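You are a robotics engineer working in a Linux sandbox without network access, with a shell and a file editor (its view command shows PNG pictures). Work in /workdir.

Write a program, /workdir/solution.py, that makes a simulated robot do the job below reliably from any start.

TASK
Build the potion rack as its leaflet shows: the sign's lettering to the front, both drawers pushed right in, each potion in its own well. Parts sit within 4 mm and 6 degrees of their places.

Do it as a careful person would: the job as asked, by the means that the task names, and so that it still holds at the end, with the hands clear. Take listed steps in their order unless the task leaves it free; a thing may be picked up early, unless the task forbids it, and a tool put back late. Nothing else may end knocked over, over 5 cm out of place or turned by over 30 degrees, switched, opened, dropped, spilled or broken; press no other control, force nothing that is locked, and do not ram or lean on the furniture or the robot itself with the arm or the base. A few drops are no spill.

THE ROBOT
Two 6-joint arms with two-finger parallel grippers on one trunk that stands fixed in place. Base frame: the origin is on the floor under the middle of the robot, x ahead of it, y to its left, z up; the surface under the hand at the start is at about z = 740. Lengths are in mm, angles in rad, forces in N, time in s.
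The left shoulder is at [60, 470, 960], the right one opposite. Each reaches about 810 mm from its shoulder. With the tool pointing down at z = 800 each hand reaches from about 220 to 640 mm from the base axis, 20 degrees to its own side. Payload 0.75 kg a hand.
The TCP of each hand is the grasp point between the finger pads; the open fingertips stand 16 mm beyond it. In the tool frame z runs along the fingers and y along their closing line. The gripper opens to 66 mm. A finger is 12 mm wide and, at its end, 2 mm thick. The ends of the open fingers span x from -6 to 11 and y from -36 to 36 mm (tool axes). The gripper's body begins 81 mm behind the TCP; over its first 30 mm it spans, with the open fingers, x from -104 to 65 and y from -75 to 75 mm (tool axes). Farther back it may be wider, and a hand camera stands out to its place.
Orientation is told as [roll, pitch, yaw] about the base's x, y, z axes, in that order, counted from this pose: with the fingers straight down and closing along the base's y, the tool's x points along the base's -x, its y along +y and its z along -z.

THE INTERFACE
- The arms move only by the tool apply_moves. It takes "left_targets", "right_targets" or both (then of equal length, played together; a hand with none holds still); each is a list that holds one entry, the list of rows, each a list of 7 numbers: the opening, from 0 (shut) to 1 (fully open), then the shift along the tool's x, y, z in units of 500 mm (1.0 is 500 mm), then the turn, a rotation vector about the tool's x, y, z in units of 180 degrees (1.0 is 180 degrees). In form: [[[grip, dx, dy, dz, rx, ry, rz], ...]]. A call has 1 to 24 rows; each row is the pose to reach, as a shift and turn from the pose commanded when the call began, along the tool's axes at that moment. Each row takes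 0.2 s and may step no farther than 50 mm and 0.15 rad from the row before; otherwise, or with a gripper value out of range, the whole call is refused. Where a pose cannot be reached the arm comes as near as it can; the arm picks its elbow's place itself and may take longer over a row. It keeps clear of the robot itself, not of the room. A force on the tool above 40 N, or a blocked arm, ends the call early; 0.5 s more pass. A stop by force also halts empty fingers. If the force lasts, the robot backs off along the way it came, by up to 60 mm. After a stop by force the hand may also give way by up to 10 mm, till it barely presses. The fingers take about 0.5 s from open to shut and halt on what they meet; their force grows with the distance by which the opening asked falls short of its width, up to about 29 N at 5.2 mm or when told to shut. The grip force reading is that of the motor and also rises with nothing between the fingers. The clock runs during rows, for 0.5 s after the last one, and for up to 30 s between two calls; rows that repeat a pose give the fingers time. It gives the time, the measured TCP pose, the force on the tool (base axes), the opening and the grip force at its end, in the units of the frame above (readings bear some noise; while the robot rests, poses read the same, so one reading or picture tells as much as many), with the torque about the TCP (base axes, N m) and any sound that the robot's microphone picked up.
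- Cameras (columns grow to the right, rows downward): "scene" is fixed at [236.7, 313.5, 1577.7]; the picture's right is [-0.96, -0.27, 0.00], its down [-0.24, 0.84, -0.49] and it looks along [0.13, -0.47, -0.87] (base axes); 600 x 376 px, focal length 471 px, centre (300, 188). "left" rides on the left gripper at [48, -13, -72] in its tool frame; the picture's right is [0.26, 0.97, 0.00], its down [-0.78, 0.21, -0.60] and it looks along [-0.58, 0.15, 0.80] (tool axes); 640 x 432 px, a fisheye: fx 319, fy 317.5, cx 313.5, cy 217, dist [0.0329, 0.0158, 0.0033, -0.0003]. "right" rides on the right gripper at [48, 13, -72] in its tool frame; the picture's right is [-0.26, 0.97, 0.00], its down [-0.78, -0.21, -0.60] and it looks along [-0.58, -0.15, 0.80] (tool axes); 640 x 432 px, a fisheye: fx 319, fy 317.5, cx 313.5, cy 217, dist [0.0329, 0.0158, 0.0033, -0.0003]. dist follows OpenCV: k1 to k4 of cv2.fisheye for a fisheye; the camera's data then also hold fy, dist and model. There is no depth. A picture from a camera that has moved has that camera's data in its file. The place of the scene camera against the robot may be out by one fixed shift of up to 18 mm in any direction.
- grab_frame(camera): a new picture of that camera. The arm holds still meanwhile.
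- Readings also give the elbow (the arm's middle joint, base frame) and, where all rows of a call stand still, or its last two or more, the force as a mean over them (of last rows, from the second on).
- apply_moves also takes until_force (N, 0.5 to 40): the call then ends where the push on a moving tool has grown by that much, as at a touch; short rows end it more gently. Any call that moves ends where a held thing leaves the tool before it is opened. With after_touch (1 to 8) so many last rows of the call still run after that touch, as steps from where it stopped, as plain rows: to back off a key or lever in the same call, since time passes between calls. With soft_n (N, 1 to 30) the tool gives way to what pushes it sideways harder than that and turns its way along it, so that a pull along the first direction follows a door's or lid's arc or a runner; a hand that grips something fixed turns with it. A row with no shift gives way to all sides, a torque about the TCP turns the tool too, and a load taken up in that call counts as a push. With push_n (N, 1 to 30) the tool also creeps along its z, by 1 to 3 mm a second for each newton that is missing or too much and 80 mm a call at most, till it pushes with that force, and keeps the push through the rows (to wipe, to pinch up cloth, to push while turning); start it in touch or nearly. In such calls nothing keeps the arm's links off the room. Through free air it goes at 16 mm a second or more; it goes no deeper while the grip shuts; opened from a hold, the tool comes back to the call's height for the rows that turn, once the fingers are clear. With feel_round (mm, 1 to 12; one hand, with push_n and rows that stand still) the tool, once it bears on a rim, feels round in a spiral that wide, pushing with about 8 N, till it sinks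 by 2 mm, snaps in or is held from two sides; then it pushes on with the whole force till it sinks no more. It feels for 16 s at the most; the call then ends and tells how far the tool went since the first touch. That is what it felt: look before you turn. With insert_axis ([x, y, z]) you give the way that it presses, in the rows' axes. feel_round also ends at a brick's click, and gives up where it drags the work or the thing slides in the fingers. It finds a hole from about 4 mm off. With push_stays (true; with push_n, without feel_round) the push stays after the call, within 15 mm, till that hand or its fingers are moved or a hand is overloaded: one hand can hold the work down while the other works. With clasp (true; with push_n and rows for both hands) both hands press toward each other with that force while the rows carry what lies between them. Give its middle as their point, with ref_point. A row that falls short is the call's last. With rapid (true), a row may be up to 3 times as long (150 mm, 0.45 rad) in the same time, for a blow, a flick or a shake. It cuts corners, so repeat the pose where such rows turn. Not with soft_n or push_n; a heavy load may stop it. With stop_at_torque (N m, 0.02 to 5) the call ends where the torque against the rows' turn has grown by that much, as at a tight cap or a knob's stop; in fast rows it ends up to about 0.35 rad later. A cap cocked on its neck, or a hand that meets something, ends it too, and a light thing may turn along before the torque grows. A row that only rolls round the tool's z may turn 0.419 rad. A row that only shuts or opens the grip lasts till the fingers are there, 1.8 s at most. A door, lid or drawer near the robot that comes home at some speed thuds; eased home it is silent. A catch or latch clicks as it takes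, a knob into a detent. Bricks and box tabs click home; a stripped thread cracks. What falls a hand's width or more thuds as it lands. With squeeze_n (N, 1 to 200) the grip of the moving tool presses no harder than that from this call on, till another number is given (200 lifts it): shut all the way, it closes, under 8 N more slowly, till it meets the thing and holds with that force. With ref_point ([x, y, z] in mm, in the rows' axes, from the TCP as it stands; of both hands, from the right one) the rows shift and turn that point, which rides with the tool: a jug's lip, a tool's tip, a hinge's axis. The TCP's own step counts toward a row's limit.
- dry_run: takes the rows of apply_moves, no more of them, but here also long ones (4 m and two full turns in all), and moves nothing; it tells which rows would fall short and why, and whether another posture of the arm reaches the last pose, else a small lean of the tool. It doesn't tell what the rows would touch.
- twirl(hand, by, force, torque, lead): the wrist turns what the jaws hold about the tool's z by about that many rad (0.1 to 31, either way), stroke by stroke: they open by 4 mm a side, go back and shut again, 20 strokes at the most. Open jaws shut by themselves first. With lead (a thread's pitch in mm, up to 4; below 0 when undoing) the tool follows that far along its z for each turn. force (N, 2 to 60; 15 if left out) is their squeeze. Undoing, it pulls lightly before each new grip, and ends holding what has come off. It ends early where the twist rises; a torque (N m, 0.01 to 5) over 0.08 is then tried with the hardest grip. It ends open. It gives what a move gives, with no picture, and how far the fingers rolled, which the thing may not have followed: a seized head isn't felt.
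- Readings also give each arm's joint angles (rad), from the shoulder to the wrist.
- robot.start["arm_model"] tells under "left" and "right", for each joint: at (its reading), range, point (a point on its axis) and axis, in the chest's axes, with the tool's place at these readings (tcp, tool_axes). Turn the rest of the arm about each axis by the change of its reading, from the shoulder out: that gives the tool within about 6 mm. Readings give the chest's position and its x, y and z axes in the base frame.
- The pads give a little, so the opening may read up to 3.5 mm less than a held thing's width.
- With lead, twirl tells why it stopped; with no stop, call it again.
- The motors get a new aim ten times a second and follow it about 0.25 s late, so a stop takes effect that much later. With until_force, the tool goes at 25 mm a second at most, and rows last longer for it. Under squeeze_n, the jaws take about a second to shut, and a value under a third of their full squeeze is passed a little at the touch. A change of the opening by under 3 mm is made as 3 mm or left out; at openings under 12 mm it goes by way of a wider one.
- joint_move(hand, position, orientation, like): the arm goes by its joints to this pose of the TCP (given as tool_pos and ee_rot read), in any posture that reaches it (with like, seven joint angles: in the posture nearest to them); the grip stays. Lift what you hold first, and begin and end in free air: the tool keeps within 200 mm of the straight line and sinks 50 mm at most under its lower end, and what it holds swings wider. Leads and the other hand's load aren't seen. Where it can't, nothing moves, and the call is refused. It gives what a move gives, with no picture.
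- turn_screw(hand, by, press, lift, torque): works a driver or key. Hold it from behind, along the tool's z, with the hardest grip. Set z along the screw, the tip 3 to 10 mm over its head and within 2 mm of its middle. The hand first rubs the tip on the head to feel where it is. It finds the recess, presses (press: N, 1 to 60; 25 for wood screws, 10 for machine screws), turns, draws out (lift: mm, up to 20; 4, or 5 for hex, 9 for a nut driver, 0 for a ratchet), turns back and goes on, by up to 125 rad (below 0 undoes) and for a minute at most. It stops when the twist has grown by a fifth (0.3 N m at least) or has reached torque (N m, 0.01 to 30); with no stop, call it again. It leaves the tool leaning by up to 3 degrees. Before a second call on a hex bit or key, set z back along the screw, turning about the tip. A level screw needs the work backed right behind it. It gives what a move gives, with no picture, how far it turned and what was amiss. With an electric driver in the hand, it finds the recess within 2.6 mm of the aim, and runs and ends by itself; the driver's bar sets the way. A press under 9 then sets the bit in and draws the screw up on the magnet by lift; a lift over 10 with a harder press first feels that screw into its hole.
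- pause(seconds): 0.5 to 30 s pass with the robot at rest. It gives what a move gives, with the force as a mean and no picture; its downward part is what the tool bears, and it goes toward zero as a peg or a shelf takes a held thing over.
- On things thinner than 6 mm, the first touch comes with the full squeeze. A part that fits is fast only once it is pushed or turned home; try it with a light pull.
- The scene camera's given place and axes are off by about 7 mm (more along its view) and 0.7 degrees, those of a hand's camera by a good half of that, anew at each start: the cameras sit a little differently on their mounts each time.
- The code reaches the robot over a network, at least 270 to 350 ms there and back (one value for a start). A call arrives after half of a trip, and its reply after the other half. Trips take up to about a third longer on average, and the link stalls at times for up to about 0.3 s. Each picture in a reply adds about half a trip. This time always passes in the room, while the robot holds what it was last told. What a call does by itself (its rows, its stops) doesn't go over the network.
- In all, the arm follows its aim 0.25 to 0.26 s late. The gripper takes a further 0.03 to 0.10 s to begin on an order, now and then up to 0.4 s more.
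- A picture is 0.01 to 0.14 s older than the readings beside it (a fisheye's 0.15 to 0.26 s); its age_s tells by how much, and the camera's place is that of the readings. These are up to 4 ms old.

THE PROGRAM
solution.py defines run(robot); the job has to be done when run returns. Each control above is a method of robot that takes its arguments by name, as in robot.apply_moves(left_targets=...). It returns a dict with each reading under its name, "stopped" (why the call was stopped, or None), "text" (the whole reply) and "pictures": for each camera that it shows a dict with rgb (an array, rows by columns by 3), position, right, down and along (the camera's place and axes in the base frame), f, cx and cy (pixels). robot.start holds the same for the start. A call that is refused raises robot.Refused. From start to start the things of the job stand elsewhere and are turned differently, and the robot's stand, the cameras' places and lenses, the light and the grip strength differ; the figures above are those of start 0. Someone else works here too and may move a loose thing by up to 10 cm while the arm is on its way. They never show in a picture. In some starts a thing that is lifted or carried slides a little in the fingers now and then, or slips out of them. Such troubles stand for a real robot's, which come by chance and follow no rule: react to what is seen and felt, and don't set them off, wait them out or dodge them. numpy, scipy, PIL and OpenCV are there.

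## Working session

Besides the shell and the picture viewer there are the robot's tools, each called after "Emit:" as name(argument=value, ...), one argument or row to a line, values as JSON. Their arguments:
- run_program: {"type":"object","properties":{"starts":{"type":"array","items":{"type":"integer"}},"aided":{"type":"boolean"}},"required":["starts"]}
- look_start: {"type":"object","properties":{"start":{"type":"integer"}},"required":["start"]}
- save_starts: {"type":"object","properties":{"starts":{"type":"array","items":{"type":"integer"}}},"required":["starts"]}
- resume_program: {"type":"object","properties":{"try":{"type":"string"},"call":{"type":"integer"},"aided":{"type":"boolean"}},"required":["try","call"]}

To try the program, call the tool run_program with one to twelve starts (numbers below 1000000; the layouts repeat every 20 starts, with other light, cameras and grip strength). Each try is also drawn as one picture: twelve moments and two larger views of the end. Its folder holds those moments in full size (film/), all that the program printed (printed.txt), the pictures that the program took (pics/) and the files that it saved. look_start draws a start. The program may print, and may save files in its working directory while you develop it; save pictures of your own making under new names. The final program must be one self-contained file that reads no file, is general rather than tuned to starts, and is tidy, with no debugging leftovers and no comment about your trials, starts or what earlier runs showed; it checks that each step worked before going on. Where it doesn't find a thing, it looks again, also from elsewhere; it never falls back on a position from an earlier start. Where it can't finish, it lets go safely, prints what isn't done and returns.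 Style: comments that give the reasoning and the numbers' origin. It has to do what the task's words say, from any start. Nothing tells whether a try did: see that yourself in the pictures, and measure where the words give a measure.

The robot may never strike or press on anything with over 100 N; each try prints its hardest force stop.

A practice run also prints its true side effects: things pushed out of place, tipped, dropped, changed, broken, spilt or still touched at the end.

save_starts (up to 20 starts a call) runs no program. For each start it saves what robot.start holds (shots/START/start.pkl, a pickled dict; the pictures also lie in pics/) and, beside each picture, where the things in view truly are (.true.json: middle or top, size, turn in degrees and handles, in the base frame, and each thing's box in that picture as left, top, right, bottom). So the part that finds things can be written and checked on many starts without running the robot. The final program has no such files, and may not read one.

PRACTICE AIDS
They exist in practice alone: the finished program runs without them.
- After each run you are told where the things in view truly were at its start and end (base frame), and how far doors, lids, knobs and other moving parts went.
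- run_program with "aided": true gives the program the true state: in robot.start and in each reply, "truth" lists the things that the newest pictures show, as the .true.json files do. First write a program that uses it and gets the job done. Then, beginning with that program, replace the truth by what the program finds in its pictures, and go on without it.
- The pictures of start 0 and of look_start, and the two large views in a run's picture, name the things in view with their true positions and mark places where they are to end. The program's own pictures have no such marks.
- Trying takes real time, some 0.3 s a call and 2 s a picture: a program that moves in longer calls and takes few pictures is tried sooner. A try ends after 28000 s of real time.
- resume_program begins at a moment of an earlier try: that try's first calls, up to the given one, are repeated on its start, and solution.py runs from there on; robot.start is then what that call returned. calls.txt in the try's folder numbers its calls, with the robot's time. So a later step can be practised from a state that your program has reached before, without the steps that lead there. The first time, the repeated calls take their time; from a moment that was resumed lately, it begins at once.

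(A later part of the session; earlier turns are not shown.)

```bash
cd /workdir && cat src/d_arm.py src/e_bench.py
```

```text
from c_vision import *

# ----------------------------------------------------------------------------
# One arm: where its hand truly is, and how to bring it somewhere
# ----------------------------------------------------------------------------

OPENING = 66.0
FINGER_SHAPES = {side: Shape(*finger_solids(side), spacing=1.5) for side in (-1, 1)}


class Mishap(Exception):
    """A step didn't go as planned. The job then takes stock and tries again."""


class Stuck(Exception):
    """The job can't be finished."""


class PoseError:
    """A Kalman filter for the difference between the hand's true pose and the one read from the motors.

    Its state: the joints' offsets (6), their give under the arm's weight (6), a shift of the shoulder (3)
    and a twist of the hand (6) that holds only near the posture of the last look.
    """

    PRIOR = np.concatenate([np.array([1.2, 1.5, 1.5, 3, 3, 3, 0, 2, 2, 3, 3, 3]) * DEG, [6, 6, 4],
                            [2, 2, 2], [0.5 * DEG] * 3]) ** 2
    NEAR = 0.5  # rad: over such a change of posture the local twist is forgotten

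    def __init__(self, kinematics):
        self.kinematics = kinematics
        self.state, self.doubt, self.last = np.zeros(21), np.diag(self.PRIOR), np.zeros(6)

    def _levers(self, q):
        """The hand's lever about each joint against gravity, in arm lengths."""
        points, axes, tool = self.kinematics.frames(q)
        return (np.cross(apply(tool, (-15, 0, -110)) - points, -EZ) * axes).sum(1) / (600, 600, 400, 200, 200, 200)

    def _kept(self, q):
        return np.concatenate([np.ones(15), np.full(6, np.exp(-0.5 * ((q - self.last) ** 2).sum() / self.NEAR ** 2))])

    def true_pose(self, q):
        state = self.state * self._kept(q)
        return (shift(*state[12:15]) @ self.kinematics.tool(q + state[:6] + state[6:12] * self._levers(q))
                @ from_twist(state[15:]))

    def joints_for(self, tool):
        """The joint readings at which the hand truly has this pose."""
        q = self.last
        for _ in range(4):
            state = self.state * self._kept(q)
            q = (self.kinematics.joints(shift(*-state[12:15]) @ tool @ inv(from_twist(state[15:])))
                 - state[:6] - state[6:12] * self._levers(q))
        return q

    def _spread(self, q):
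        kept, jacobian = self._kept(q), self.kinematics.jacobian(q + self.state[:6])
        doubt = self.doubt * np.outer(kept, kept) + np.diag(self.PRIOR * (1 - kept ** 2))
        doubt[15:, 15:] += spread(0.5, 0.12)  # the readings' noise
        shoulder = np.vstack([self.kinematics.tool(q)[:3, :3].T, np.zeros((3, 3))])
        return doubt, np.hstack([jacobian, jacobian * self._levers(q), shoulder, np.eye(6)])

    def unsettle(self, q):
        """Allows for the joints' backlash, about a degree each, which a push on the hand can take up."""
        effect = self.kinematics.jacobian(q) * DEG
        self.state, self.doubt, self.last = self.state * self._kept(q), self._spread(q)[0], q
        self.doubt[15:, 15:] += effect @ effect.T

    def unanchor(self, anchor):
        """Allows for the anchor's own error. To the arm, that is a turn of its waist and a shift of its shoulder."""
        effect = np.zeros((21, 3))
        effect[12:15] = np.column_stack([EX, EY, np.cross(EZ, self.kinematics.shoulder - anchor)])
        effect[0, 2] = self.kinematics.hand_sign
        self.doubt = self.doubt + effect @ np.diag([25, 25, 5 * DEG]) ** 2 @ effect.T

    def doubt_at(self, q):
        doubt, effect = self._spread(q)
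        return effect @ doubt @ effect.T

    def learn(self, q, tool, tool_doubt):
        """Takes in the outcome of a fit that began from true_pose(q) and doubt_at(q)."""
        doubt, effect = self._spread(q)
        before = effect @ doubt @ effect.T
        gain = doubt @ effect.T @ np.linalg.inv(before)
        self.state, self.last = self.state * self._kept(q), q
        for _ in range(3):
            self.state = self.state + gain @ to_twist(inv(self.true_pose(q)) @ tool)
        self.doubt = doubt - gain @ (before - tool_doubt) @ gain.T


class Arm:
    # Measured in free air, for each joint, in rad: the command leads the reading by LEAD_UP while the angle
    # grows and by LEAD_DOWN while it shrinks. The shoulder's large figure is the arm's weight at 480 mm.
    LEAD_UP = np.array([3, -3.5, 4, 4, 6, 3.5]) / 1000
    LEAD_DOWN = np.array([-3, -40, -14, -3, -6, -4]) / 1000
    STIFFNESS = np.array([120, 165, 180, 70, 120, 20]) * 1000.0  # N mm / rad, from pressing on the board

    def __init__(self, robot, name):
        self.robot, self.name = robot, name
        self.kinematics = Kinematics(robot.start["arm_model"][name], robot.start["chest position"])
        self.error = PoseError(self.kinematics)
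        self.hand = Body(name + " hand", np.eye(4), Shape([], palm_solids(self.kinematics.hand_sign)))
        self.fingers = [Body(name + " finger", np.eye(4), FINGER_SHAPES[side], self.hand) for side in (-1, 1)]
        self.note(robot.start)
        self.camera = Body(name + " camera", inv(self.read) @ camera_pose(robot.start["pictures"][name]), None, self.hand)
        self.opening, self.held, self.grasp = OPENING, None, None
        self.heading, self.trim = np.zeros(6), np.zeros((2, 6))
        self.aim, self.aim_is_exact = self.read, False

    @property
    def bodies(self):
        return [self.hand, *self.fingers]

    def note(self, reply):
        axes = Rotation.from_euler("xyz", reply[self.name + "_ee_rot"]).as_matrix() @ FINGERS_DOWN
        self.read = pose(reply[self.name + "_tool_pos"], axes)
        self.q = self.kinematics.joints(self.read)
        self.width, self.force = reply[self.name + "_width"], np.array(reply[self.name + "_wrist_force"])
        self.hand.local = self.error.true_pose(self.q)
        self.set_fingers(self.width)

    def set_fingers(self, width):
        for side, finger in zip((-1, 1), self.fingers):
            finger.local = shift(y=side * width / 2)

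    def _lead(self, q):
        """What the command must be ahead of the reading to get the joints through their friction."""
        lever = np.linalg.norm((self.kinematics.tool(q)[:3, 3] - self.kinematics.shoulder)[:2])
        down = self.LEAD_DOWN * (1, 0.25 + 0.75 * lever / 480, 1, 1, 1, 1) + self.trim[0]
        return down + (self.LEAD_UP + self.trim[1] - down) * (self.heading + 1) / 2

    def _send(self, aims, **options):
        """Plays the aims as rows, 24 to a call."""
        while aims:
            rows = [[self.opening / OPENING, *(to_twist(inv(self.aim) @ aim) / (500, 500, 500, np.pi, np.pi, np.pi)).tolist()]
                    for aim in aims[:24]]
            reply = self.robot.apply_moves(**{self.name + "_targets": [rows]}, **options)
            self.note(reply)
            if reply["stopped"] or "out of reach" in reply["text"]:
                self.aim, self.aim_is_exact = self.read, False
                raise Mishap(f"the {self.name} arm stopped short: {reply['stopped'] or 'out of reach'}")
            self.aim, aims = aims[:24][-1], aims[24:]

    def resync(self):
        """Rows count from the commanded pose, which isn't told; a joint move on the spot sets it. Needs free air."""
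        if not self.aim_is_exact:
            aim = self.kinematics.tool(self.q + self._lead(self.q))
            angles = Rotation.from_matrix(aim[:3, :3] @ FINGERS_DOWN).as_euler("xyz")
            try:
                self.note(self.robot.joint_move(hand=self.name, position=aim[:3, 3].tolist(), orientation=angles.tolist(),
                                                like=np.insert(self.q, 2, 0).tolist()))
                self.aim, self.aim_is_exact = aim, True
            except self.robot.Refused:
                pass  # the leads' trim makes up for it until the next chance

    def play(self, postures, force=None, **options):
        """Goes through the postures, one to a row. With force (N, base frame) it leans on what is in its way."""
        aims, previous = [], self.q
        for q in postures:
            motion, load, previous = q - previous, 0, q
            if force is not None:
                # The joints are kept on the point of going where it pushes, whatever else they do meanwhile.
                jacobian, push = self.kinematics.jacobian(q), np.append(force @ self.kinematics.tool(q)[:3, :3], np.zeros(3))
                motion, load = np.linalg.solve(jacobian, 10 * unit(push)), jacobian.T @ push / self.STIFFNESS
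            self.heading = np.clip(self.heading + motion / 0.002, -1, 1)
            aim, last = self.kinematics.tool(q + self._lead(q) + load), (aims or [self.aim])[-1]
            steps = int(max(np.divide(apart(last, aim), (45, 8)))) + 1  # a row may step 50 mm and 8.6 degrees
            aims += [between(last, aim, (k + 1) / steps) for k in range(steps)]
        self._send(aims + aims[-1:], **options)

    def line(self, target, step=20.0):
        """Postures along the straight line to a true pose, step mm (or a third as many degrees) apart."""
        steps = int(max(np.divide(apart(self.hand.pose, target), (step, step / 3)))) + 1
        return [self.error.joints_for(between(self.hand.pose, target, (k + 1) / steps)) for k in range(steps)]

    def move(self, target, step=20.0, **options):
        """A straight move through free air; what it misses by trims the leads."""
        postures = self.line(target, step)
        self.play(postures, **options)
        miss = np.clip(postures[-1] - self.q, -0.015, 0.015)
        self.trim = np.clip(self.trim + miss * (0.35 + 0.2 * np.outer((-1, 1), self.heading)), -0.025, 0.025)

    def settle(self, target, mm=1.0, degrees=0.6, tries=5):
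        for _ in range(tries):
            if max(np.divide(apart(self.hand.pose, target), (mm, degrees))) < 1:
                break
            self.move(target)

    def give(self, direction):
        """How far the fingertips yield to a push along a direction, in mm/N."""
        levers = self.kinematics.jacobian(self.q)[:3].T @ (direction @ self.read[:3, :3])
        return (levers ** 2 / self.STIFFNESS).sum()

    def grip(self, opening):
        self.opening = opening
        self._send([self.aim] * 3)
from d_arm import *

# ----------------------------------------------------------------------------
# What stands on the bench, and looking at it
# ----------------------------------------------------------------------------

SHAPES = {"side": Shape(side_solids()), "divider": Shape(divider_solids()), "tread": Shape(tread_solids()),
          "sign": Shape(sign_solids()), "drawer": Shape(drawer_solids()), "plinth": Shape(plinth_solids()),
          "board": Shape(*board_solids()), "surroundings": Shape([], surroundings_solids()),
          "ground": Shape([], ground_solids()), "stand": Shape([], stand_solids()), "unexplored": Shape([], unexplored_solids()),
          **{name: Shape(potion_solids(name), spacing=2.2) for name in COLOURS if "potion" in name}}
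BOARD_LEVEL = 749.0  # the task gives the bench as 740 high; the board and the mat under it add 9 mm
# In the order of the search: what is found no longer misleads it, so the most striking parts come first.
KIT = ("red potion", "yellow potion", "green potion", "blue potion", "drawer", "drawer", "side", "side", "divider",
       "sign", "tread", "tread")


class Part(Body):
    """A part of the kit. drift is how far it may stray between two looks, as a covariance."""

    def __init__(self, name):
        super().__init__(name, np.eye(4), SHAPES[name])
        self.kind = name.split()[-1]
        self.drift = self.place = self.origin = None
        self.support, self.doubtful = (0, 0.0), False
        self.failures = collections.Counter()  # by arm and grasp

    def lay(self, where, mm, degrees):
        """It lies on something level, so its height and tilt are known best."""
        level = inv(where) @ shift(*apply(where, self.shape.middle))
        self.put(where, None, spread((mm, mm, mm / 3), (degrees / 3, degrees / 3, degrees), level))
        self.drift = spread((0.25, 0.25, 0.05), (0.1, 0.1, 0.25), level)

    def relabel(self, twin):
        """Takes as its frame another one in which it looks the same."""
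        self.local, effect = self.local @ twin, twist_map(inv(twin))
        self.origin = None if self.origin is None else self.origin @ twin
        self.doubt, self.drift = effect @ self.doubt @ effect.T, effect @ self.drift @ effect.T

    def keep_to_place(self):
        """A part that has been built in can only be within its play; that makes it a landmark, too."""
        home, play = self.place.plinth.pose @ self.place.local, self.place.play
        stray = np.clip(to_twist(inv(home) @ self.pose), -play, play)
        self.put(home @ from_twist(stray), None, np.diag(play / 2.5) ** 2)

    def leave_place(self):
        if self.place:
            self.place.part = self.place = None

    def attach(self, hand, tool, pinch):
        """Between flat pads it turns easily, slides seldom, and can hardly tilt."""
        self.local, self.parent = inv(tool), hand
        self.doubt = spread((1, 0.5, 0.7), (1.5, 2.5, 1.5), tool @ shift(*pinch))
        self.drift = spread((0.3, 0.2, 0.15), (0.4, 3, 0.4), tool @ shift(*pinch))


class Bench:
    def __init__(self, robot):
        self.robot = robot
        self.arms = [Arm(robot, "left"), Arm(robot, "right")]
        self.casts, self.last_view = {}, None
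        self.astray = False  # whether the last close look has missed the rack
        # The plinth is the anchor: all other poses, the hands' too, are measured against it.
        # Until it has been seen, it only marks the middle of the arms' reach.
        self.plinth = Body("plinth", shift(480, 0, BOARD_LEVEL), SHAPES["plinth"])
        self.board = Body("board", np.eye(4), SHAPES["board"], self.plinth)
        self.surroundings = Body("surroundings", np.eye(4), SHAPES["surroundings"], self.plinth)
        self.unexplored = Body("unexplored", np.eye(4), SHAPES["unexplored"], self.plinth)
        self.parts, self.missing = [], [Part(name) for name in KIT]

    def other(self, arm):
        return self.arms[1 - self.arms.index(arm)]

    def obstacles(self, but=None):
        """A missing part may still be where it was last seen."""
        unsure = {self.unexplored if part.drift is None else part for part in self.missing}
        return [body for body in [*self.things, *unsure, self.surroundings, self.stand] if body is not but]

    @property
    def stand(self):
        left, right = (arm.kinematics.shoulder + arm.error.state[12:15] for arm in self.arms)
        return Body("stand", pose((left + right) / 2, rot(EZ * (right - left)[0] / (left - right)[1])), SHAPES["stand"])

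    @property
    def things(self):
        return [self.board, self.plinth, *self.parts]

    @property
    def landmarks(self):
        return [self.board, self.plinth, *(part for part in self.parts if part.place)]

    @property
    def bodies(self):
        return self.things + [body for arm in self.arms for body in arm.bodies]

    def calibrate_camera(self, arm, picture):
        """The fingers' outlines tell how the camera sits on its mount. A crease can pass for one, hence the tries."""
        arm.camera.doubt, tries = spread((2.8, 2.8, 5.5), 0.3), []
        for _ in range(8):
            fit = Fit([View(picture, arm.camera)], arm.fingers, arm.fingers).run()
            tries.append((fit.support(*arm.fingers)[1], arm.camera.local))
            fit.restore(fit.priors)
        arm.camera.local, arm.camera.doubt = max(tries, key=lambda one: one[0])[1], None

    def picture(self, arm):
        return self.robot.grab_frame(camera=arm.name)["pictures"][arm.name]

    def view(self, arm, picture=None):
        return View(picture or self.picture(arm), arm.camera, self.casts.get(arm, np.zeros(3)))

    def fit(self, arm, view):
        """Fits the hand, the board (loose by 1 mm against the plinth) and all parts to a picture of that hand."""
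        self.board.local, self.board.doubt = np.eye(4), spread((0.7, 0.7, 0), (0, 0, 0.3))
        arm.hand.local, arm.hand.doubt = arm.error.true_pose(arm.q), arm.error.doubt_at(arm.q)
        fit = Fit([view], self.bodies, self.things).run(balance=True)
        arm.hand.doubt = None
        return fit

    def keep(self, arm, fit):
        arm.error.learn(arm.q, arm.hand.local, fit.doubt_of(arm.hand))
        self.casts[arm] = fit.views[0].cast
        for part in self.parts:
            part.doubt = fit.doubt_of(part) + part.drift
            if part.place:
                part.keep_to_place()

    def look(self, arm, part=None, picture=None):
        """Takes a picture, learns from it, and marks the parts that should show in it and don't.

        The given part is the one that matters now; it is also sought a little way from where it was.
        """
        view = self.view(arm, picture)
        fit = self.fit(arm, view)
        count, share = fit.support(*self.landmarks)
        if count >= 15 and share < 0.7:
            fit.restore(fit.priors)
            arm.error.unsettle(arm.q)
            fit = max(fit, self.fit(arm, view), key=lambda one: one.support(*self.landmarks)[1])
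            fit.restore(fit.results)
        if part and fit.misses(part, 0.75):
            fit = self._seek_near(arm, view, fit, part)
        self.astray = part is not None and count >= 30 and fit.support(*self.landmarks)[1] < 0.35
        if self.astray:
            fit.restore(fit.priors)
        else:
            self.keep(arm, fit)
        for other in self.parts:
            if other is part:
                part.doubtful, part.support = fit.misses(part, 0.45), fit.support(part)
            elif not (other.parent or self.astray) and fit.misses(other, *((0.15, 60) if other.place else (0.3, 25))):
                other.doubtful = True
        to_camera = twist_map(inv(arm.camera.local))
        self.last_view = view.freeze(arm.fingers, to_camera @ fit.doubt_of(arm.hand) @ to_camera.T + spread(0.7, 0.1))
        return self.last_view

    def _seek_near(self, arm, view, fit, part):
        """Tries poses up to a centimetre off, in the fingers only along the pads. Gives the fit anew if one is clearly better."""
        slack = spread((3, 0, 3), 0, inv(part.local)) if part.parent is arm.hand else spread(3, 3, shift(*part.shape.middle))
        doubt, wider = part.doubt, 6 * part.drift + slack
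        part.local = fit.priors[fit.unknowns.index(part)]
        count, share = refit(part, [view], self.bodies, wider, wider, 4)
        found = part.local
        part.doubt = doubt
        fit.restore(fit.results)
        if share < max(fit.support(part)[1] + 0.15, 0.6) or merit(count, share) < max(merit(*fit.support(part)), 0) + 4:
            return fit
        part.local, part.doubt = found, part.drift + slack / 9
        return self.fit(arm, view)

    def lose(self, part):
        self.parts.remove(part)
        self.missing.append(part)
        part.doubtful = False
        part.leave_place()

    def regain(self, part):
        self.missing.remove(part)
        self.parts.append(part)
```

```bash
cd /workdir && cat src/f_plan.py src/g_route.py
```

```text
from e_bench import *

# ----------------------------------------------------------------------------
# Grasps, clearances and paths
# ----------------------------------------------------------------------------

PINCH = np.array([4.4, 0, 11])  # the middle of the patch with which the fingertips hold, in the tool's frame
FAR = 25.0  # gaps beyond this aren't worked out
ROOMY = 20.0  # twice what a moving hand strays from its path
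JOINT_STEPS = np.array([0.05, 0.05, 0.07, 0.1, 0.1, 0.12])  # rad to a row, which is up to about 35 mm


def gap(shape, where, other, other_where):
    """The distance between two shapes; below 0 where they overlap."""
    relative, least = inv(other_where) @ where, FAR
    if np.linalg.norm(apply(relative, shape.middle) - other.middle) < shape.radius + other.radius + FAR:
        for a, b, a_in_b in (shape, other, relative), (other, shape, inv(relative)):
            points = apply(a_in_b, a.wires)
            points = points[((points > b.low - FAR) & (points < b.high + FAR)).all(1)]
            least = min(least, b.gaps(points).min(initial=FAR))
    return least


@functools.lru_cache(None)
def hand_shape(hand_sign, opening):
    fingers = [moved(shift(y=side * opening / 2), solid) for side in (-1, 1) for solid in sum(finger_solids(side), [])]
    return Shape([], fingers + palm_solids(hand_sign))


class Grasp:
    """The tool's pose in a part's frame. flaw rates it for carrying, seating_flaw for fitting the part in."""

    def __init__(self, tool, width, flaw, seating_flaw):
        self.tool, self.width, self.flaw, self.seating_flaw = tool, width, flaw, seating_flaw
        self.pinch = apply(tool, PINCH)
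        self.wide, self.loose = int(min(width + 18, OPENING)), int(min(width + 8, OPENING))

    def fits(self, width):
        """The pads give, so the opening reads up to 3.5 mm less than the part's width."""
        return max(self.width - 4, 0.6) < width < self.width + 2.5


# Where each kind of part can be pinched: the point, the closing line, the width, and the two flaws.
# Only one of the places that a part's symmetry makes alike is listed.
NEVER = np.inf
PINCHES = {
    "side": [((x, 0, z), EY, 8, flaw, seating) for x, z, flaw, seating in (
        (-42, 36, 0.8, 3), (-22, 38, 0.3, 0.2), (-4, 40, 0.1, 0), (0, 56, 0, 0.4), (2, 78, 0, 1.5), (20, 44, 0, 0.9),
        (22, 76, 0, 2), (44, 40, 0.3, 3), (44, 70, 0.2, 4), (44, 105, 0.2, 8), (44, 138, 0.3, NEVER))]
    + [((44, y, z), EX, 24, 2 + abs(y) / 3, NEVER) for y in (-3, 0, 3) for z in (112, 135)]
    + [((-52, y, 32), EZ, 36, 3.5, NEVER) for y in (-3, 3)],
    "divider": [((x, 0, z), EY, 8, 0, seating) for x, z, seating in ((0, 32, 0), (-11, 32, 0.2), (-24, 34, 2.5))]
    + [((x, y, z), EZ, width, 3, NEVER) for x, z, width in ((-29, 31.5, 35), (-10, 24.5, 49)) for y in (-3, 3)],
    "tread": [((0, y, 9), EX, 42, y / 100, y / 25) for y in (0, 10, 20, 35)]
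    + [((0, 66, 9), EX, 42, 0.8, NEVER), ((0, 76, 7), EZ, 14, 1, NEVER), ((-12, 0, 7), EZ, 14, 1, 3), ((0, 50, 5), EX, 42, 1.5, NEVER)],
    "sign": [((0, y, z), EX, 6, abs(y) / 80, abs(y) / 60)
             for y, z in ((0, 27), (-24, 26), (24, 26), (-48, 25), (48, 25), (-72, 22), (72, 22))]
    + [((x, y, width / 2), EZ, width, 3, NEVER) for x in (-3.5, 3.5) for y, width in ((-42, 38), (0, 40), (42, 38))],
    "drawer": [((-19, 0, 21), EY, 57, 0.2, 0), ((6, 0, 21), EY, 57, 0, 3)]
    + [((-27.5, y, 27), EX, 5, 0.5, 0.5) for y in (-15, 15)] + [((6, y, 23), EY, 3, 1, NEVER) for y in (-27, 27)]
    + [((6, y, 15.5), EZ, 31, 2, NEVER) for y in (-25, 25)],
    "potion": [((0, 0, 21), EY, 22, 0, 0), ((0, 0, 44), EY, 9.4, 1, 2)],
}
SYMMETRIES = {"divider": 2, "tread": 2, "potion": 24}  # turns about z that leave a part the same


def pinching(point, across, angles):
    """The tool's poses that shut on a point along a line, coming at it from these angles round that line."""
    for angle, sign in itertools.product(angles, (1, -1)):
        along = rot(across * angle * DEG) @ np.roll(across, 1)
        yield pose(point, np.column_stack([np.cross(sign * across, along), sign * across, along])) @ shift(*-PINCH)


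def gets_round(shape, grasp, skew=np.eye(4)):
    """Whether the open hand clears the part, and both fingers meet it as they shut even if the hand is 3 mm out."""
    def distance(hand, tool):
        return gap(hand, tool, shape, np.eye(4))

    tool = grasp.tool @ skew
    return (all(distance(FINGER_SHAPES[side], tool @ shift(x, side * (grasp.width / 2 - 3), -3)) < 0 for side in (-1, 1) for x in (-3, 3))
            and distance(hand_shape(0, int(grasp.width + 3)), grasp.tool) > 0.3
            and all(distance(hand_shape(0, grasp.wide), tool @ shift(z=-back)) > 3.5 for back in (0, 20, 45)))


@functools.lru_cache(None)
def grasps_of(name):
    """All ways of coming at the pinches in which the hand clears the part itself."""
    # The upper tread goes in between the posts, where a few degrees count.
    angles = np.arange(0, 360, 7.5 if name == "tread" else 15)
    found = [Grasp(tool, width, *flaws) for point, across, width, *flaws in PINCHES[name.split()[-1]]
             for tool in pinching(point, across, angles)]
    found = [grasp for grasp in found if gets_round(SHAPES[name], grasp)]
    if name == "tread":
        # With one finger in a well, the hand stays in front of the posts and can lean, which gives more reach.
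        found += [Grasp(tool, 11.5, 1.5, 2) for y in (-WELL_Y, WELL_Y)
                  for tool in pinching((-15.2, y, 13), EX, (250, 255, 270, 285, 290))]
    return found


def symmetries_of(name):
    count = SYMMETRIES.get(name.split()[-1], 1)
    return [turn(EZ, 360 * k / count) for k in range(count)]


def posture_flaw(arm, tools):
    """Rates the postures for a stack of tool poses; infinite where the arm can't work in them."""
    tools = shift(*-arm.error.state[12:15]) @ tools
    q = arm.kinematics.joints(tools) - arm.error.state[:6]
    stretch, wrist = arm.kinematics.stretch(tools), q[..., 4] / DEG
    margin = np.minimum(q - arm.kinematics.limits[:, 0], arm.kinematics.limits[:, 1] - q).min(-1)
    # The arm is straight at 606 mm. A straight wrist is singular, and a folded one nears the forearm.
    flaw = (np.maximum(stretch - 555, 0) / 25) ** 2 + (np.maximum(45 - wrist, 0) / 12) ** 2
    flaw = flaw + (np.maximum(wrist - 92, 0) / 12) ** 2 + 0.1 * q[..., 3] ** 2 + 0.03 * q[..., 5] ** 2
    return np.where((stretch < 598) & (wrist > 22) & (wrist < 112) & (margin > 0.12), flaw, np.inf)


def crowding(arm, opening, tools, obstacles):
    """Rates how near the hand comes to the obstacles in these poses; infinite where it would touch."""
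    shape, flaw = hand_shape(arm.kinematics.hand_sign, opening), 0.0
    for body in obstacles:
        where = body.pose
        least = min(gap(shape, tool, body.shape, where) for tool in tools)
        if least < 1:
            return np.inf
        # Within 3.5 mm the hand's error may make it graze, which is harmless on the board and the plinth.
        nearness = (max(12 - least, 0) / 5) ** 2 + 3 * max(3.5 - least, 0)
        flaw += nearness * (0.3 if body.name in ("board", "plinth") else 1)
    return flaw


def forearm_points(arm, q):
    points = arm.kinematics.frames(q + arm.error.state[:6])[0] + arm.error.state[12:15]
    return np.linspace(points[2], points[3], 8)


def room_at(bench, arm, q):
    """The least gap between the arm, with what it holds, and all else."""
    tool, other = arm.error.true_pose(q), bench.other(arm)
    moving = [(hand_shape(arm.kinematics.hand_sign, int(max(arm.opening, arm.width))), tool)]
    if arm.held:
        moving.append((arm.held.shape, tool @ arm.held.local))
    obstacles = bench.obstacles(arm.held) + other.bodies
    least = min(gap(*mover, body.shape, body.pose) for mover in moving for body in obstacles)
    # A forearm is taken as 40 mm in radius.
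    own, others = forearm_points(arm, q), forearm_points(other, other.q)
    least = min([least, np.linalg.norm(own[:, None] - others, axis=2).min() - 80]
                + [shape.gaps(apply(inv(where), others)).min() - 40 for shape, where in moving]
                + [body.shape.gaps(apply(inv(body.pose), own)).min() - 40 for body in obstacles])
    return least


def raised(arm, q, height):
    """The posture so much higher, drawn in toward the shoulder as far as the reach asks for."""
    tool = shift(z=height) @ arm.kinematics.tool(q)
    inward = unit((arm.kinematics.shoulder - apply(tool, (0, 0, -HAND))) * (1, 1, 0))
    for _ in range(30):
        if arm.kinematics.stretch(tool) > 590:
            tool = shift(*8 * inward) @ tool
    return arm.kinematics.joints(tool)


def way_out(bench, arm, q):
    """The posture 35 mm on, in the direction that gives the most room; the same one if none gives more."""
    tool, options = arm.kinematics.tool(q), [(4 * min(room_at(bench, arm, q), ROOMY) + 2, q)]
    back = -tool[:3, 2]
    for direction in (EZ, back, unit(EZ + back), unit(EZ - EX), -EX) if arm.held else (back, unit(EZ + back), EZ):
        if options[0][0] < 4 * ROOMY:
            tools = np.array([shift(*mm * direction) @ tool for mm in (5, 12, 22, 35)])
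            postures = arm.kinematics.joints(tools)
            if arm.kinematics.stretch(tools).max() < 600:
                options.append((sum(min(room_at(bench, arm, p), ROOMY) for p in postures) - len(options), postures[-1]))
    return max(options, key=lambda option: option[0])[1]


def plan_path(bench, arm, goal):
    """Postures, one to a row, that lead to the goal posture: straight if there is room, else over the top."""
    def distance(a, b):
        mm, degrees = apart(arm.kinematics.tool(a), arm.kinematics.tool(b))
        return mm + 1.5 * degrees  # a degree moves the far end of a part by 1.5 mm

    def room(q, wanted, growth):
        """The room at a posture, or None if it is too little. Near the path's ends it need only grow from theirs."""
        needed = min(wanted, *(own - 1 + growth * distance(q, end) for end, own in ends))
        found = room_at(bench, arm, q) if q[4] > 0.25 else -np.inf
        return found if found >= needed else None

    def rows(corners, *needs):
        coarse = [start]
        for a, b in zip(corners, corners[1:]):
            coarse.extend(np.linspace(a, b, int(np.ceil(np.abs((b - a) / JOINT_STEPS).max())) + 1)[1:])
        rooms = {0: ends[0][1]}
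        for k in 1 + random.permutation(len(coarse) - 1):
            rooms[k] = room(coarse[k], *needs)
            if rooms[k] is None:
                return None
        # The less room there is, the shorter the rows: the arm then strays less, and no corner slips between two checks.
        path = []
        for k, (a, b) in enumerate(zip(coarse, coarse[1:])):
            least = min(rooms[k], rooms[k + 1])
            steps = np.linspace(a, b, int(distance(a, b) / max(1.2 * least, 8)) + 2 if least < FAR else 2)[1:]
            if any(room(q, *needs) is None for q in steps[:-1]):
                return None
            path.extend(steps)
        return path or [goal]

    random, start, limits = np.random.default_rng(0), arm.q, arm.kinematics.limits
    ends = [(q, room_at(bench, arm, q)) for q in (start, goal)]
    outs = [way_out(bench, arm, q) for q in (start, goal)]
    heights = sorted(itertools.product((0, 50, 110, 180), repeat=2), key=sum)
    for wanted, growth, strays in (ROOMY, 0.25, 0), (ROOMY, 0.25, 1), (14, 0.15, 0), (14, 0.1, 3), (8, 0.04, 3):
        for rises, _ in itertools.product(heights, range(max(strays, 1))):
            first, last = (raised(arm, q, rise) if rise else q for q, rise in zip(outs, rises))
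            stray = (first + last) / 2 + random.normal((0, -0.3, 0, 0, 0, 0), (0.25, 0.2, 0.25, 0.4, 0.3, 0.7))
            corners = np.array([start, outs[0], first, stray if strays else first, last, outs[1], goal])
            if ((corners[2:] > limits[:, 0]) & (corners[2:] < limits[:, 1])).all():
                if path := rows(corners, wanted, growth):
                    return path
    return None
from f_plan import *

# ----------------------------------------------------------------------------
# Which hand takes a part how, and whether it has to change hands on the way
# ----------------------------------------------------------------------------

LIFT = 35.0  # clears the 12 mm rails and the 14 mm slots with room to spare
STAND_OFF = 60.0  # from so far back along the fingers the camera has the whole pinch in view
NEAR_OFF = 26.0  # the last stop: the fingertips are still outside the part
PEEP = 50  # an opening at which the camera sees well between the fingers
STANDS_ALONE = ("tread", "drawer", "potion")


class Hold:
    """An arm with a grasp. The part is relabelled by twin, one of its symmetries; way is how it is fitted in.

    skew is the tool's departure from the grasp before the fingers shut.
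    """

    def __init__(self, flaw, arm, grasp, twin=np.eye(4), way=None, skew=np.eye(4)):
        self.flaw, self.arm, self.grasp, self.twin, self.way, self.skew = flaw, arm, grasp, twin, way, skew


def best_holds(bench, part, where, pairs, ways, opening):
    """For each pair of arm and grasp, the best twin and way at this pose of the part; best first.

    A way's steps are displacements, in the part's axes: the hand carries the part through them, and it
    comes or goes with open fingers at the last one.
    """
    obstacles, holds = bench.obstacles(part), []
    options = list(itertools.product(symmetries_of(part.name), ways))
    twins = np.array([twin for twin, _ in options])
    passing = np.array([[where @ step for step in way.steps] for _, way in options])
    backs = np.array([shift(z=-back) for back in (0, 25, STAND_OFF)])
    for arm, grasp in pairs:
        tools = twins @ grasp.tool
        carried = passing @ tools[:, None]
        free = carried[:, -1:] @ backs
        flaws = posture_flaw(arm, np.concatenate([free, carried[:, :-1]], 1))
        flaws = (flaws.max(1) + flaws[:, 0]) / 2 + [way.flaw(arm, apply(twin, grasp.pinch)) for twin, way in options]
        best = Hold(np.inf, arm, grasp)
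        for k in np.argsort(flaws)[:12]:
            if flaws[k] < best.flaw - 0.1:
                flaw = flaws[k] + crowding(arm, getattr(grasp, opening), free[k], obstacles)
                if flaw < best.flaw:
                    flaw += crowding(arm, int(grasp.width), carried[k, :-1], obstacles) / 2
                if flaw < best.flaw:
                    best = Hold(flaw, arm, grasp, *options[k])
        if best.flaw < np.inf:
            best.flaw += 1.5 * part.failures[arm, grasp]
            holds.append(best)
    return sorted(holds, key=lambda hold: hold.flaw)


class Upward:
    def __init__(self, where):
        self.steps = [inv(where) @ shift(z=LIFT) @ where, np.eye(4)]

    def flaw(self, arm, pinch):
        return 0.0


def pickups(bench, part, where, pairs=None):
    pairs = pairs or list(itertools.product(bench.arms, grasps_of(part.name)))
    holds = best_holds(bench, part, where, pairs, [Upward(where)], "wide")
    for hold in holds:
        hold.flaw += hold.grasp.flaw
    return sorted(holds, key=lambda hold: hold.flaw)


def awkward_pickup(bench, part, count=30000):
    """For a part that lies where the usual grasps can't get at it: the best of many drawn round them, or None.

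    The fingers open less and may come askew, as the pads square the part up when they shut. The leaflet,
    which stands up to 65 mm behind the room that is kept for it, is given 25 mm less.
    """
    def strays(*deviations):
        twists = RANDOM.normal(0, deviations, (count, 6)) * (1, 1, 1, DEG, DEG, DEG)
        return twists, np.array([shift(*PINCH) @ from_twist(twist) @ shift(*-PINCH) for twist in twists])

    obstacles = [body for body in bench.obstacles(part) if body is not bench.surroundings]
    obstacles.append(Body("surroundings", shift(25), SHAPES["surroundings"], bench.plinth))
    usual, twins = RANDOM.choice(grasps_of(part.name), count), RANDOM.choice(symmetries_of(part.name), count)
    squared = np.array([grasp.tool for grasp in usual]) @ strays(14, 0, 4, 0, 6, 0)[1]
    angles, skews = strays(0, 0, 0, 13, 0, 7)
    tools = part.pose @ twins @ squared @ skews
    passing = np.stack([tools @ shift(z=-back) for back in (0, 25, STAND_OFF)] + [shift(z=LIFT) @ tools], 1)
    flaws = np.array([posture_flaw(arm, passing).max(1) for arm in bench.arms]) + ((angles / (10 * DEG)) ** 2).sum(1)
    flaws[:, tools[:, 2, 2] > 0] = np.inf
    best = Hold(np.inf, None, None)
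    for side, k in zip(*np.unravel_index(np.argsort(flaws, None), flaws.shape)):
        arm, grasp = bench.arms[side], Grasp(squared[k], usual[k].width, usual[k].flaw, usual[k].seating_flaw)
        grasp.wide -= 5
        if flaws[side, k] >= best.flaw:
            break
        if gets_round(part.shape, grasp, skews[k]):
            flaw = flaws[side, k] + crowding(arm, grasp.wide, passing[k, :3], obstacles)
            if flaw < best.flaw:
                best = Hold(flaw, arm, grasp, twins[k], skew=skews[k])
    return best if best.arm else None


def seatings(bench, part, place, pairs):
    pairs = [(arm, grasp) for arm, grasp in pairs if grasp.seating_flaw < NEVER]
    holds = best_holds(bench, part, place.pose, pairs, place.ways, "loose")
    for hold in holds:
        hold.flaw += hold.grasp.seating_flaw
    return sorted(holds, key=lambda hold: hold.flaw)


def meeting(bench, part, giver, taker, twin):
    """The best pose of the part in the air for passing it on, with its flaw; None if the hands would clash."""
    given, taken = giver.grasp.tool, twin @ taker.grasp.tool
    hands = [hand_shape(hold.arm.kinematics.hand_sign, hold.grasp.wide) for hold in (giver, taker)]
    room = min(gap(hands[0], given @ shift(z=-a), hands[1], taken @ shift(z=-b)) for a, b in ((0, 0), (25, 0), (0, 25)))
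    if room < 12 or given[:3, 2] @ taken[:3, 2] > 0.45:
        return None
    # The hands come from their own sides. The turn about the line between them and the place are free.
    across = unit(given[:3, 2] - taken[:3, 2]) * giver.arm.kinematics.hand_sign
    other = unit(np.cross(across, np.roll(given[:3, 1], 1) + 0.1 * given[:3, 0]))
    centred = inv(pose((given[:3, 3] + taken[:3, 3]) / 2, np.column_stack([other, across, np.cross(other, across)])))
    wheres = np.array([shift(x, y, z) @ turn(EX, roll) @ turn(EY, angle) @ centred
                       for x, y, z, roll, angle in itertools.product((300, 360, 420), (-60, 0, 60), (900, 950, 1000),
                                                                     (-25, 0, 25), range(0, 360, 30))])
    flaws = (wheres[:, 2, 3] - 900) / 500 + (max(20 - room, 0) / 5) ** 2
    for hold, tool in (giver, given), (taker, taken):
        flaws = flaws + np.maximum(*(posture_flaw(hold.arm, wheres @ tool @ shift(z=-back)) for back in (0, STAND_OFF)))
    for k in np.argsort(flaws)[:60]:
        moving = [(part.shape, wheres[k])] + [(hand, wheres[k] @ tool @ shift(z=-back))
                                              for hand, tool in zip(hands, (given, taken)) for back in (0, STAND_OFF)]
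        if flaws[k] < np.inf and all(gap(*mover, body.shape, body.pose) >= FAR for mover in moving for body in bench.obstacles(part)):
            return flaws[k], wheres[k]
    return None


def free_spots(bench, part):
    """Upright poses on the board that leave the part well clear of all else, the handiest first."""
    yaws = {"tread": (0, 30, 60, 90, 120, 150), "drawer": (0, 60, -60)}.get(part.name, (0,))
    spots = [bench.board.pose @ shift(x, y) @ turn(EZ, yaw)
             for x in range(-155, 0, 15) for y in range(-300, 301, 30) for yaw in yaws]
    spots.sort(key=lambda spot: np.hypot(spot[0, 3] - 330, spot[1, 3]))
    board = bench.board.shape
    for spot in spots:
        corners = apply(inv(bench.board.pose) @ spot, part.shape.corners)[:, :2]
        if ((corners > board.low[:2] + 3) & (corners < board.high[:2] - 3)).all() and all(
                gap(part.shape, spot, body.shape, body.pose) > 18 for body in bench.things[1:] if body is not part):
            if gap(part.shape, shift(z=4) @ spot, board, bench.board.pose) > 3.9:
                yield spot


class Route:
    """The next moves for a part: its first hold, then straight to its seat, to the other hand or to a spot."""

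    def __init__(self, flaw, first, seat=None, taker=None, meeting=None, spot=None):
        self.flaw, self.first, self.seat, self.taker, self.meeting, self.spot = flaw, first, seat, taker, meeting, spot


def direct_route(firsts, seats):
    seat_of = {(seat.arm, seat.grasp): seat for seat in seats}
    routes = [Route(first.flaw + seat.flaw, first, seat=seat) for first in firsts if (seat := seat_of.get((first.arm, first.grasp)))]
    return min(routes, key=lambda route: route.flaw, default=Route(np.inf, None))


def route_by_spot(bench, part, firsts, seats, best):
    """Improves on the best route by setting the part down and taking it anew."""
    def leg(holds, spot):
        before = {(hold.arm, hold.grasp): hold for hold in holds}
        return min(((there.flaw + before[there.arm, there.grasp].flaw, before[there.arm, there.grasp], there.twin)
                    for there in pickups(bench, part, spot, list(before))), key=lambda one: one[0], default=(np.inf,) * 3)

    if part.kind in STANDS_ALONE and best.flaw > firsts[0].flaw + seats[0].flaw + 3:
        firsts, seats = ([hold for arm in bench.arms for hold in [h for h in holds if h.arm is arm][:count]]
                         for holds, count in ((firsts, 8 if best.first else 40), (seats, 8)))
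        for spot in itertools.islice(free_spots(bench, part), 30):
            flaw, first, twin = leg(firsts, spot)
            if flaw + seats[0].flaw + 3 < best.flaw and (flaw := flaw + leg(seats, spot)[0] + 3) < best.flaw:
                best = Route(flaw, first, spot=spot @ twin)
    return best


def route_by_hands(bench, part, firsts, seats, best):
    """Improves on the best route by passing the part to the other hand. That counts as a larger flaw than a spot."""
    pairs = sorted((first.flaw + seat.flaw + 4, k, n) for k, first in enumerate(firsts[:150]) for n, seat in enumerate(seats)
                   if first.arm is not seat.arm)
    twins, met = symmetries_of(part.name), 0
    for flaw, k, n in pairs[:3000]:
        for twin in twins[::max(len(twins) // 4, 1)] if flaw < best.flaw and met < 25 else ():
            found = meeting(bench, part, firsts[k], seats[n], twin)
            met += found is not None
            if found and flaw + found[0] < best.flaw:
                best = Route(flaw + found[0], firsts[k], taker=Hold(0.0, seats[n].arm, seats[n].grasp, twin), meeting=found[1])
    return best


def best_route(bench, part, firsts, seats):
    return route_by_hands(bench, part, firsts, seats, route_by_spot(bench, part, firsts, seats, direct_route(firsts, seats)))


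def relay_route(bench, part, firsts, seats):
    """The last resort: the other hand takes the part anyhow, so long as a route leads on from there."""
    best, met = Route(np.inf, None), 0
    takers = [(first, Hold(first.flaw + grasp.flaw + 1.5 * part.failures[bench.other(first.arm), grasp], bench.other(first.arm), grasp, twin))
              for first in firsts[:12] for grasp in grasps_of(part.name) for twin in symmetries_of(part.name)[:2]]
    for k in np.argsort([taker.flaw for _, taker in takers] + RANDOM.uniform(0, 2, len(takers)))[:1500]:
        first, taker = takers[k]
        found = meeting(bench, part, first, taker, taker.twin)
        if found and taker.flaw + found[0] + 4 < best.flaw:
            flaw, met = found[0] + 4 + best_route(bench, part, [taker], seats).flaw, met + 1
            if flaw < best.flaw:
                best = Route(flaw, first, taker=taker, meeting=found[1])
            if met >= (6 if best.first else 25):
                break
    return best


def plan_route(bench, part, place):
    """The best route from where the part is, lying or held, or None."""
    pairs = list(itertools.product(bench.arms, grasps_of(part.name)))
    held = [(arm, arm.grasp) for arm in bench.arms if arm.held is part]
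    firsts = [Hold(0.0, *pair) for pair in held] or pickups(bench, part, part.pose)
    seats = seatings(bench, part, place, pairs + held)
    for plan in (best_route, relay_route) if firsts and seats else ():
        route = plan(bench, part, firsts, seats)
        if route.first:
            return route
    return None
```

```bash
cd /workdir && cat src/h_places.py src/i_act.py
```

```text
from g_route import *

# ----------------------------------------------------------------------------
# The places in the rack and the ways into them
# ----------------------------------------------------------------------------


class Way:
    """How a part is felt into an opening with 0.4 mm of play a side, by a hand that is steady to 1 mm.

    The part comes in tilted and a little aside, so that one corner is sure to dip into the opening. Dragged
    under a light push, that corner meets the opening's wall just as the rest of the part is free to drop in.
    A displacement is the pivot's shift from its place (mm) and the part's turn (degrees, a rotation vector).
    entry is the displacement at the first touch, and end the one at which the fingers let go. Each sweep
    is a direction, the shift to be reached along it, and the depth that ends it sooner. swing is the
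    direction of one more sweep that is made without the push.
    """

    def __init__(self, pivot, entry, sweeps, end=(0, 0, 0, 0, 0, 0), inward=-EZ, swing=None):
        self.pivot, self.entry, self.end = (np.array(vector, float) for vector in (pivot, entry, end))
        self.sweeps, self.inward, self.swing = sweeps, inward, swing
        self.steps = [self.displaced(displacement) for displacement in (self.before(20), self.entry, self.end)]

    def before(self, mm):
        return self.entry - np.concatenate([self.inward * mm, np.zeros(3)])

    def displaced(self, displacement):
        return pose(self.pivot + displacement[:3], rot(displacement[3:] * DEG)) @ shift(*-self.pivot)

    def displacement(self, displaced):
        return np.concatenate([apply(displaced, self.pivot) - self.pivot, rotvec(displaced[:3, :3]) / DEG])

    def flaw(self, arm, pinch):
        """Pressing on a corner twists the part in the fingers the more, the farther off to the side they hold it.
        A drag toward the arm's shoulder turns that joint's friction round, and the light push gets heavy."""
        outward = unit(EX + arm.kinematics.hand_sign * EY)
        heavy = np.mean([1 - direction @ outward for direction, *_ in self.sweeps])
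        return (np.linalg.norm(np.cross(pinch - self.pivot, self.inward)) / 40) ** 2 + heavy


def plate_ways(front, back):
    """One end of the tab dips into the slot, is drawn across it, and then along it to the slot's end.

    The other end is 9.5 mm higher, which keeps it off the rim meanwhile: there it would stick.
    """
    tilt = np.arcsin(9.5 / (back - front)) / DEG
    return [Way((x, 0, 0), (-4 * end, -1.8 * side, 14, -3 * side, tilt * end, 0), [(side * EY, 3, 4)], swing=end * EX)
            for x, end in ((front, -1), (back, 1)) for side in (-1, 1)]


def tread_ways(height):
    """The front edge is low. The sides lean by 3.3 degrees in their slots before the holes slide on the pegs."""
    return [Way((0, 0, 0), (-2, -1.3 * side, 12.6, 0, -7, 0), [(side * EY, 1.5 + height / 17, 4), (EX, 1.5, 4)],
                (0, 0, 1.2, 0, -2.5, 0)) for side in (-1, 1)]


def sign_ways():
    """First its notches drop over the forks' back prongs. Then it is drawn forward, into the forks:
    under a drag the other way the rack would tip."""
    return [Way((-3, 0, 0), (3.5, -2.5 * side, 19.5, 0, -10, 0), [(side * EY, 2.5 + 164 / 17, 4), (-EX, 2.5, 11)]) for side in (-1, 1)]


def drawer_ways():
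    """One back corner leads. 40 mm short of home the drawer stands firmly, and the fingers are still outside."""
    return [Way((42.5, 28.5 * side, 0), (-68, -2.2 * side, 2.5, 0, 0, -6 * side), [(side * EY, 2.5, 5)], (-42, 0, 1, 0, 0, 0), EX)
            for side in (-1, 1)]


def potion_ways():
    return [Way(11 * toward, (*(-2.2 * toward[:2]), 7, *(7 * np.cross(EZ, toward))), [(toward, 2.5, 4)])
            for toward in (unit(EX + EY), unit(EX - EY))]


# How far each kind of part can be from its place while it sits in it: mm along and degrees about x, y and z.
PLAYS = {"side": (0.4, 0.4, 0.1, 3.5, 0.3, 0.7), "divider": (0.4, 0.4, 0.1, 3.5, 0.3, 1), "tread": (0.8, 5, 0.5, 0.4, 1, 0.7),
         "sign": (1.2, 8, 0.5, 0.4, 4, 0.8), "drawer": (0.8, 1, 0.2, 0.3, 0.3, 1.5), "potion": (1.5, 3, 0.5, 2, 2, 0.1)}


class Place:
    """Where a part belongs, in the plinth's frame, and the places of the parts that it sits on."""

    def __init__(self, plinth, title, at, ways, supports=()):
        self.plinth, self.title, self.local, self.ways, self.supports = plinth, title, shift(*at), ways, supports
        self.name = title if "potion" in title else title.split()[-1]
        self.play, self.part = np.multiply(PLAYS[title.split()[-1]], (1, 1, 1, DEG, DEG, DEG)), None

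    @property
    def pose(self):
        """The place follows the parts under it within their play."""
        plinth, strays = self.plinth.pose, []
        for support in self.supports:
            if support.part:
                shape = support.part.shape
                nearest = np.clip((inv(support.local) @ self.local)[:3, 3], shape.low, shape.high)
                strays.append(apply(inv(plinth) @ support.part.pose, nearest) - apply(support.local, nearest))
        return plinth @ shift(*np.mean(strays or [np.zeros(3)], axis=0)) @ self.local


def leaflet_steps(plinth):
    """The leaflet's steps 2 to 9 (the plinth of step 1 lies ready); left and right are as seen from the front."""
    def both(titles, x, y, z, ways, supports=()):
        return [Place(plinth, title, (x, y * side, z), ways, supports) for title, side in zip(titles, (1, -1))]

    sides = both(("left side", "right side"), 6, SIDE_Y, 6, plate_ways(-36, 34))
    lower = Place(plinth, "lower tread", (-29, 0, 56), tread_ways(48), sides)
    upper = Place(plinth, "upper tread", (15, 0, 98), tread_ways(90), sides)
    return [sides,
            [Place(plinth, "divider", (-13, 0, 6), plate_ways(-22, 22))],
            [lower],
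            [upper],
            [Place(plinth, "sign", (50, 0, 150), sign_ways(), sides)],
            both(("left drawer", "right drawer"), -19.5, 33, PLINTH_TOP, drawer_ways()),
            both(("blue potion", "green potion"), 15, WELL_Y, 98 + WELL_FLOOR, potion_ways(), [upper]),
            both(("red potion", "yellow potion"), -29, WELL_Y, 56 + WELL_FLOOR, potion_ways(), [lower])]
from h_places import *

# ----------------------------------------------------------------------------
# Taking a part, passing it on and setting it down
# ----------------------------------------------------------------------------


def travel(bench, arm, tool):
    """Brings the hand to a true pose along a path that clears everything."""
    arm.resync()
    path = plan_path(bench, arm, arm.error.joints_for(tool))
    if path is None:
        raise Mishap(f"no free path for the {arm.name} arm")
    arm.trim[:] = 0
    arm.play(path)


def park(bench, arm):
    """High and off to its own side, out of the other arm's way."""
    parked = pose(arm.kinematics.shoulder + (250, -20 * arm.kinematics.hand_sign, 60), FINGERS_DOWN)
    if apart(arm.hand.pose, parked)[0] > 60:
        travel(bench, arm, parked)


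def viewpoint(bench, arm, target, direction, distance):
    """The rating and the tool's pose for a view of the target from about that direction and distance."""
    random = np.random.default_rng(0)
    directions = unit(unit(np.asarray(direction, float)) + random.normal(0, 0.25, (60, 3)) * np.linspace(0, 1.5, 60)[:, None])
    cameras = []
    for along in directions:
        right = unit(np.cross(along, (0.1, 1, 0)))
        camera = pose(target - along * distance, np.column_stack([right, np.cross(along, right), along]))
        cameras += [camera @ turn(EZ, roll) for roll in range(0, 360, 20)]
    # The fingers fill the lower half of the picture, so the target is put 15 degrees above the middle.
    tools = np.array(cameras) @ turn(EX, -15) @ inv(arm.camera.local)
    flaws = posture_flaw(arm, tools) + 10 * (1 - np.array(cameras)[:, :3, 2] @ directions[0])
    for k in np.argsort(flaws)[:40]:
        if flaws[k] < np.inf and room_at(bench, arm, arm.error.joints_for(tools[k])) > 22:
            return flaws[k], tools[k]
    return np.inf, None


def sight(bench, arm, part):
    bench.look(arm, part)
    if bench.astray:
        raise Mishap(f"the {arm.name} hand's camera doesn't see the rack where it was")
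    for other in bench.parts:
        if other.doubtful and (other is part or other.place):
            raise Mishap(f"the {other.name} isn't where it was")


def close_on(bench, part, hold):
    """Comes at the part along the fingers, checking its place twice on the way, and shuts them on it."""
    arm, grasp = hold.arm, hold.grasp

    def tool(back):
        return part.pose @ hold.twin @ grasp.tool @ hold.skew @ shift(z=-back)

    arm.opening = grasp.wide
    part.failures[arm, grasp] += 1  # until it has worked
    planned = tool(0)
    travel(bench, arm, tool(STAND_OFF))
    for _ in range(2):
        sight(bench, arm, part)
        moved_off = max(np.divide(apart(planned, tool(0)), (8, 8))) > 1
        if part.parent is None and (moved_off or any(other.doubtful for other in bench.parts)):
            raise Mishap(f"things have moved, so the grasp of the {part.name} has to be planned anew")
        if part.support[0] < 10:
            raise Mishap(f"the {arm.name} hand's camera can't see the {part.name}")
        arm.settle(tool(NEAR_OFF), 1.5, 1.0, 3)
    arm.move(tool(0), 8)
    if apart(arm.hand.pose, tool(0))[0] < 6:
        arm.settle(tool(0), 1.5, 1.0, 2)
        arm.grip(0)
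    if not grasp.fits(arm.width):
        arm.grip(min(arm.width + 6, grasp.wide))
        arm.move(arm.hand.pose @ shift(z=-STAND_OFF), 10)
        raise Mishap(f"the fingers missed the {part.name}")
    part.failures[arm, grasp] -= 1


def hold_fast(part, hold):
    """The pads square the part up. What the hand missed its aim by in their plane remains."""
    arm, pinch = hold.arm, hold.grasp.tool @ shift(*PINCH)
    arm.held, arm.grasp = part, hold.grasp
    missed = to_twist(inv(part.pose @ hold.twin @ pinch) @ arm.hand.pose @ shift(*PINCH)) * (1, 0, 1, 0, 1, 0)
    part.attach(arm.hand, pinch @ from_twist(missed) @ shift(*-PINCH), PINCH)
    part.leave_place()


def has_slid(arm):
    """Whether the part has left its planned grasp by more than the plan's clearances allow. If so, notes the real one."""
    grasp, real = arm.grasp, inv(arm.held.local)
    if max(np.divide(apart(grasp.tool, real), (4, 5))) < 1:
        return False
    arm.grasp = Grasp(real, grasp.width, grasp.flaw, grasp.seating_flaw)
    return True


def let_go(arm):
    """Opens the fingers a little and draws them back the way they came."""
    part, where = arm.held, arm.held.pose
    arm.held = None
    if part.parent is arm.hand:
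        part.lay(where, 1.5, 2)
    arm.grip(arm.grasp.loose)
    arm.move(arm.hand.pose @ shift(z=-STAND_OFF), 10)


def pick_up(bench, part, hold):
    arm = hold.arm
    park(bench, bench.other(arm))
    close_on(bench, part, hold)
    part.origin = part.pose @ hold.twin
    hold_fast(part, hold)
    arm.move(shift(z=LIFT) @ arm.hand.pose, 8)
    sight(bench, arm, part)


def hand_over(bench, part, giver, taker, meeting):
    travel(bench, giver, meeting @ inv(part.local))
    sight(bench, giver, part)
    part.doubt = part.doubt + spread(3, 1, shift(*part.shape.middle))  # the two hands' errors differ by about so much
    close_on(bench, part, taker)
    hold_fast(part, taker)
    let_go(giver)
    sight(bench, taker.arm, part)
    park(bench, giver)


def put_down(bench, arm, spot):
    part = arm.held
    travel(bench, arm, shift(z=LIFT) @ spot @ inv(part.local))
    sight(bench, arm, part)
    arm.move(shift(z=6) @ spot @ inv(part.local), 10)
    postures = arm.line(spot @ inv(part.local), 2)
    arm.play(postures)
    arm.play(postures[-1:], force=-2 * EZ)
    let_go(arm)
    part.lay(shift(z=spot[2, 3] - part.pose[2, 3]) @ part.pose, 2, 3)
    sight(bench, arm, part)


def lay_aside(bench, arm):
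    """Sets a held part down at a free spot, upright if the grasp allows, and else as it hangs where it came from."""
    part = arm.held
    for spot in itertools.islice(free_spots(bench, part), 60 * (part.kind in STANDS_ALONE)):
        for hold in pickups(bench, part, spot, [(arm, arm.grasp)]):
            return put_down(bench, arm, spot @ hold.twin)
    travel(bench, arm, shift(z=LIFT) @ part.origin @ inv(part.local))
    lower_to_touch(arm)
    part.doubtful = True


def lower_to_touch(arm):
    """Lowers a held part, however it sits in the fingers, until it bears on something, and lets go."""
    try:
        arm.move(shift(z=BOARD_LEVEL - arm.hand.pose[2, 3]) @ arm.hand.pose, 4, until_force=8)
    except Mishap:
        pass  # that was the touch
    let_go(arm)
```

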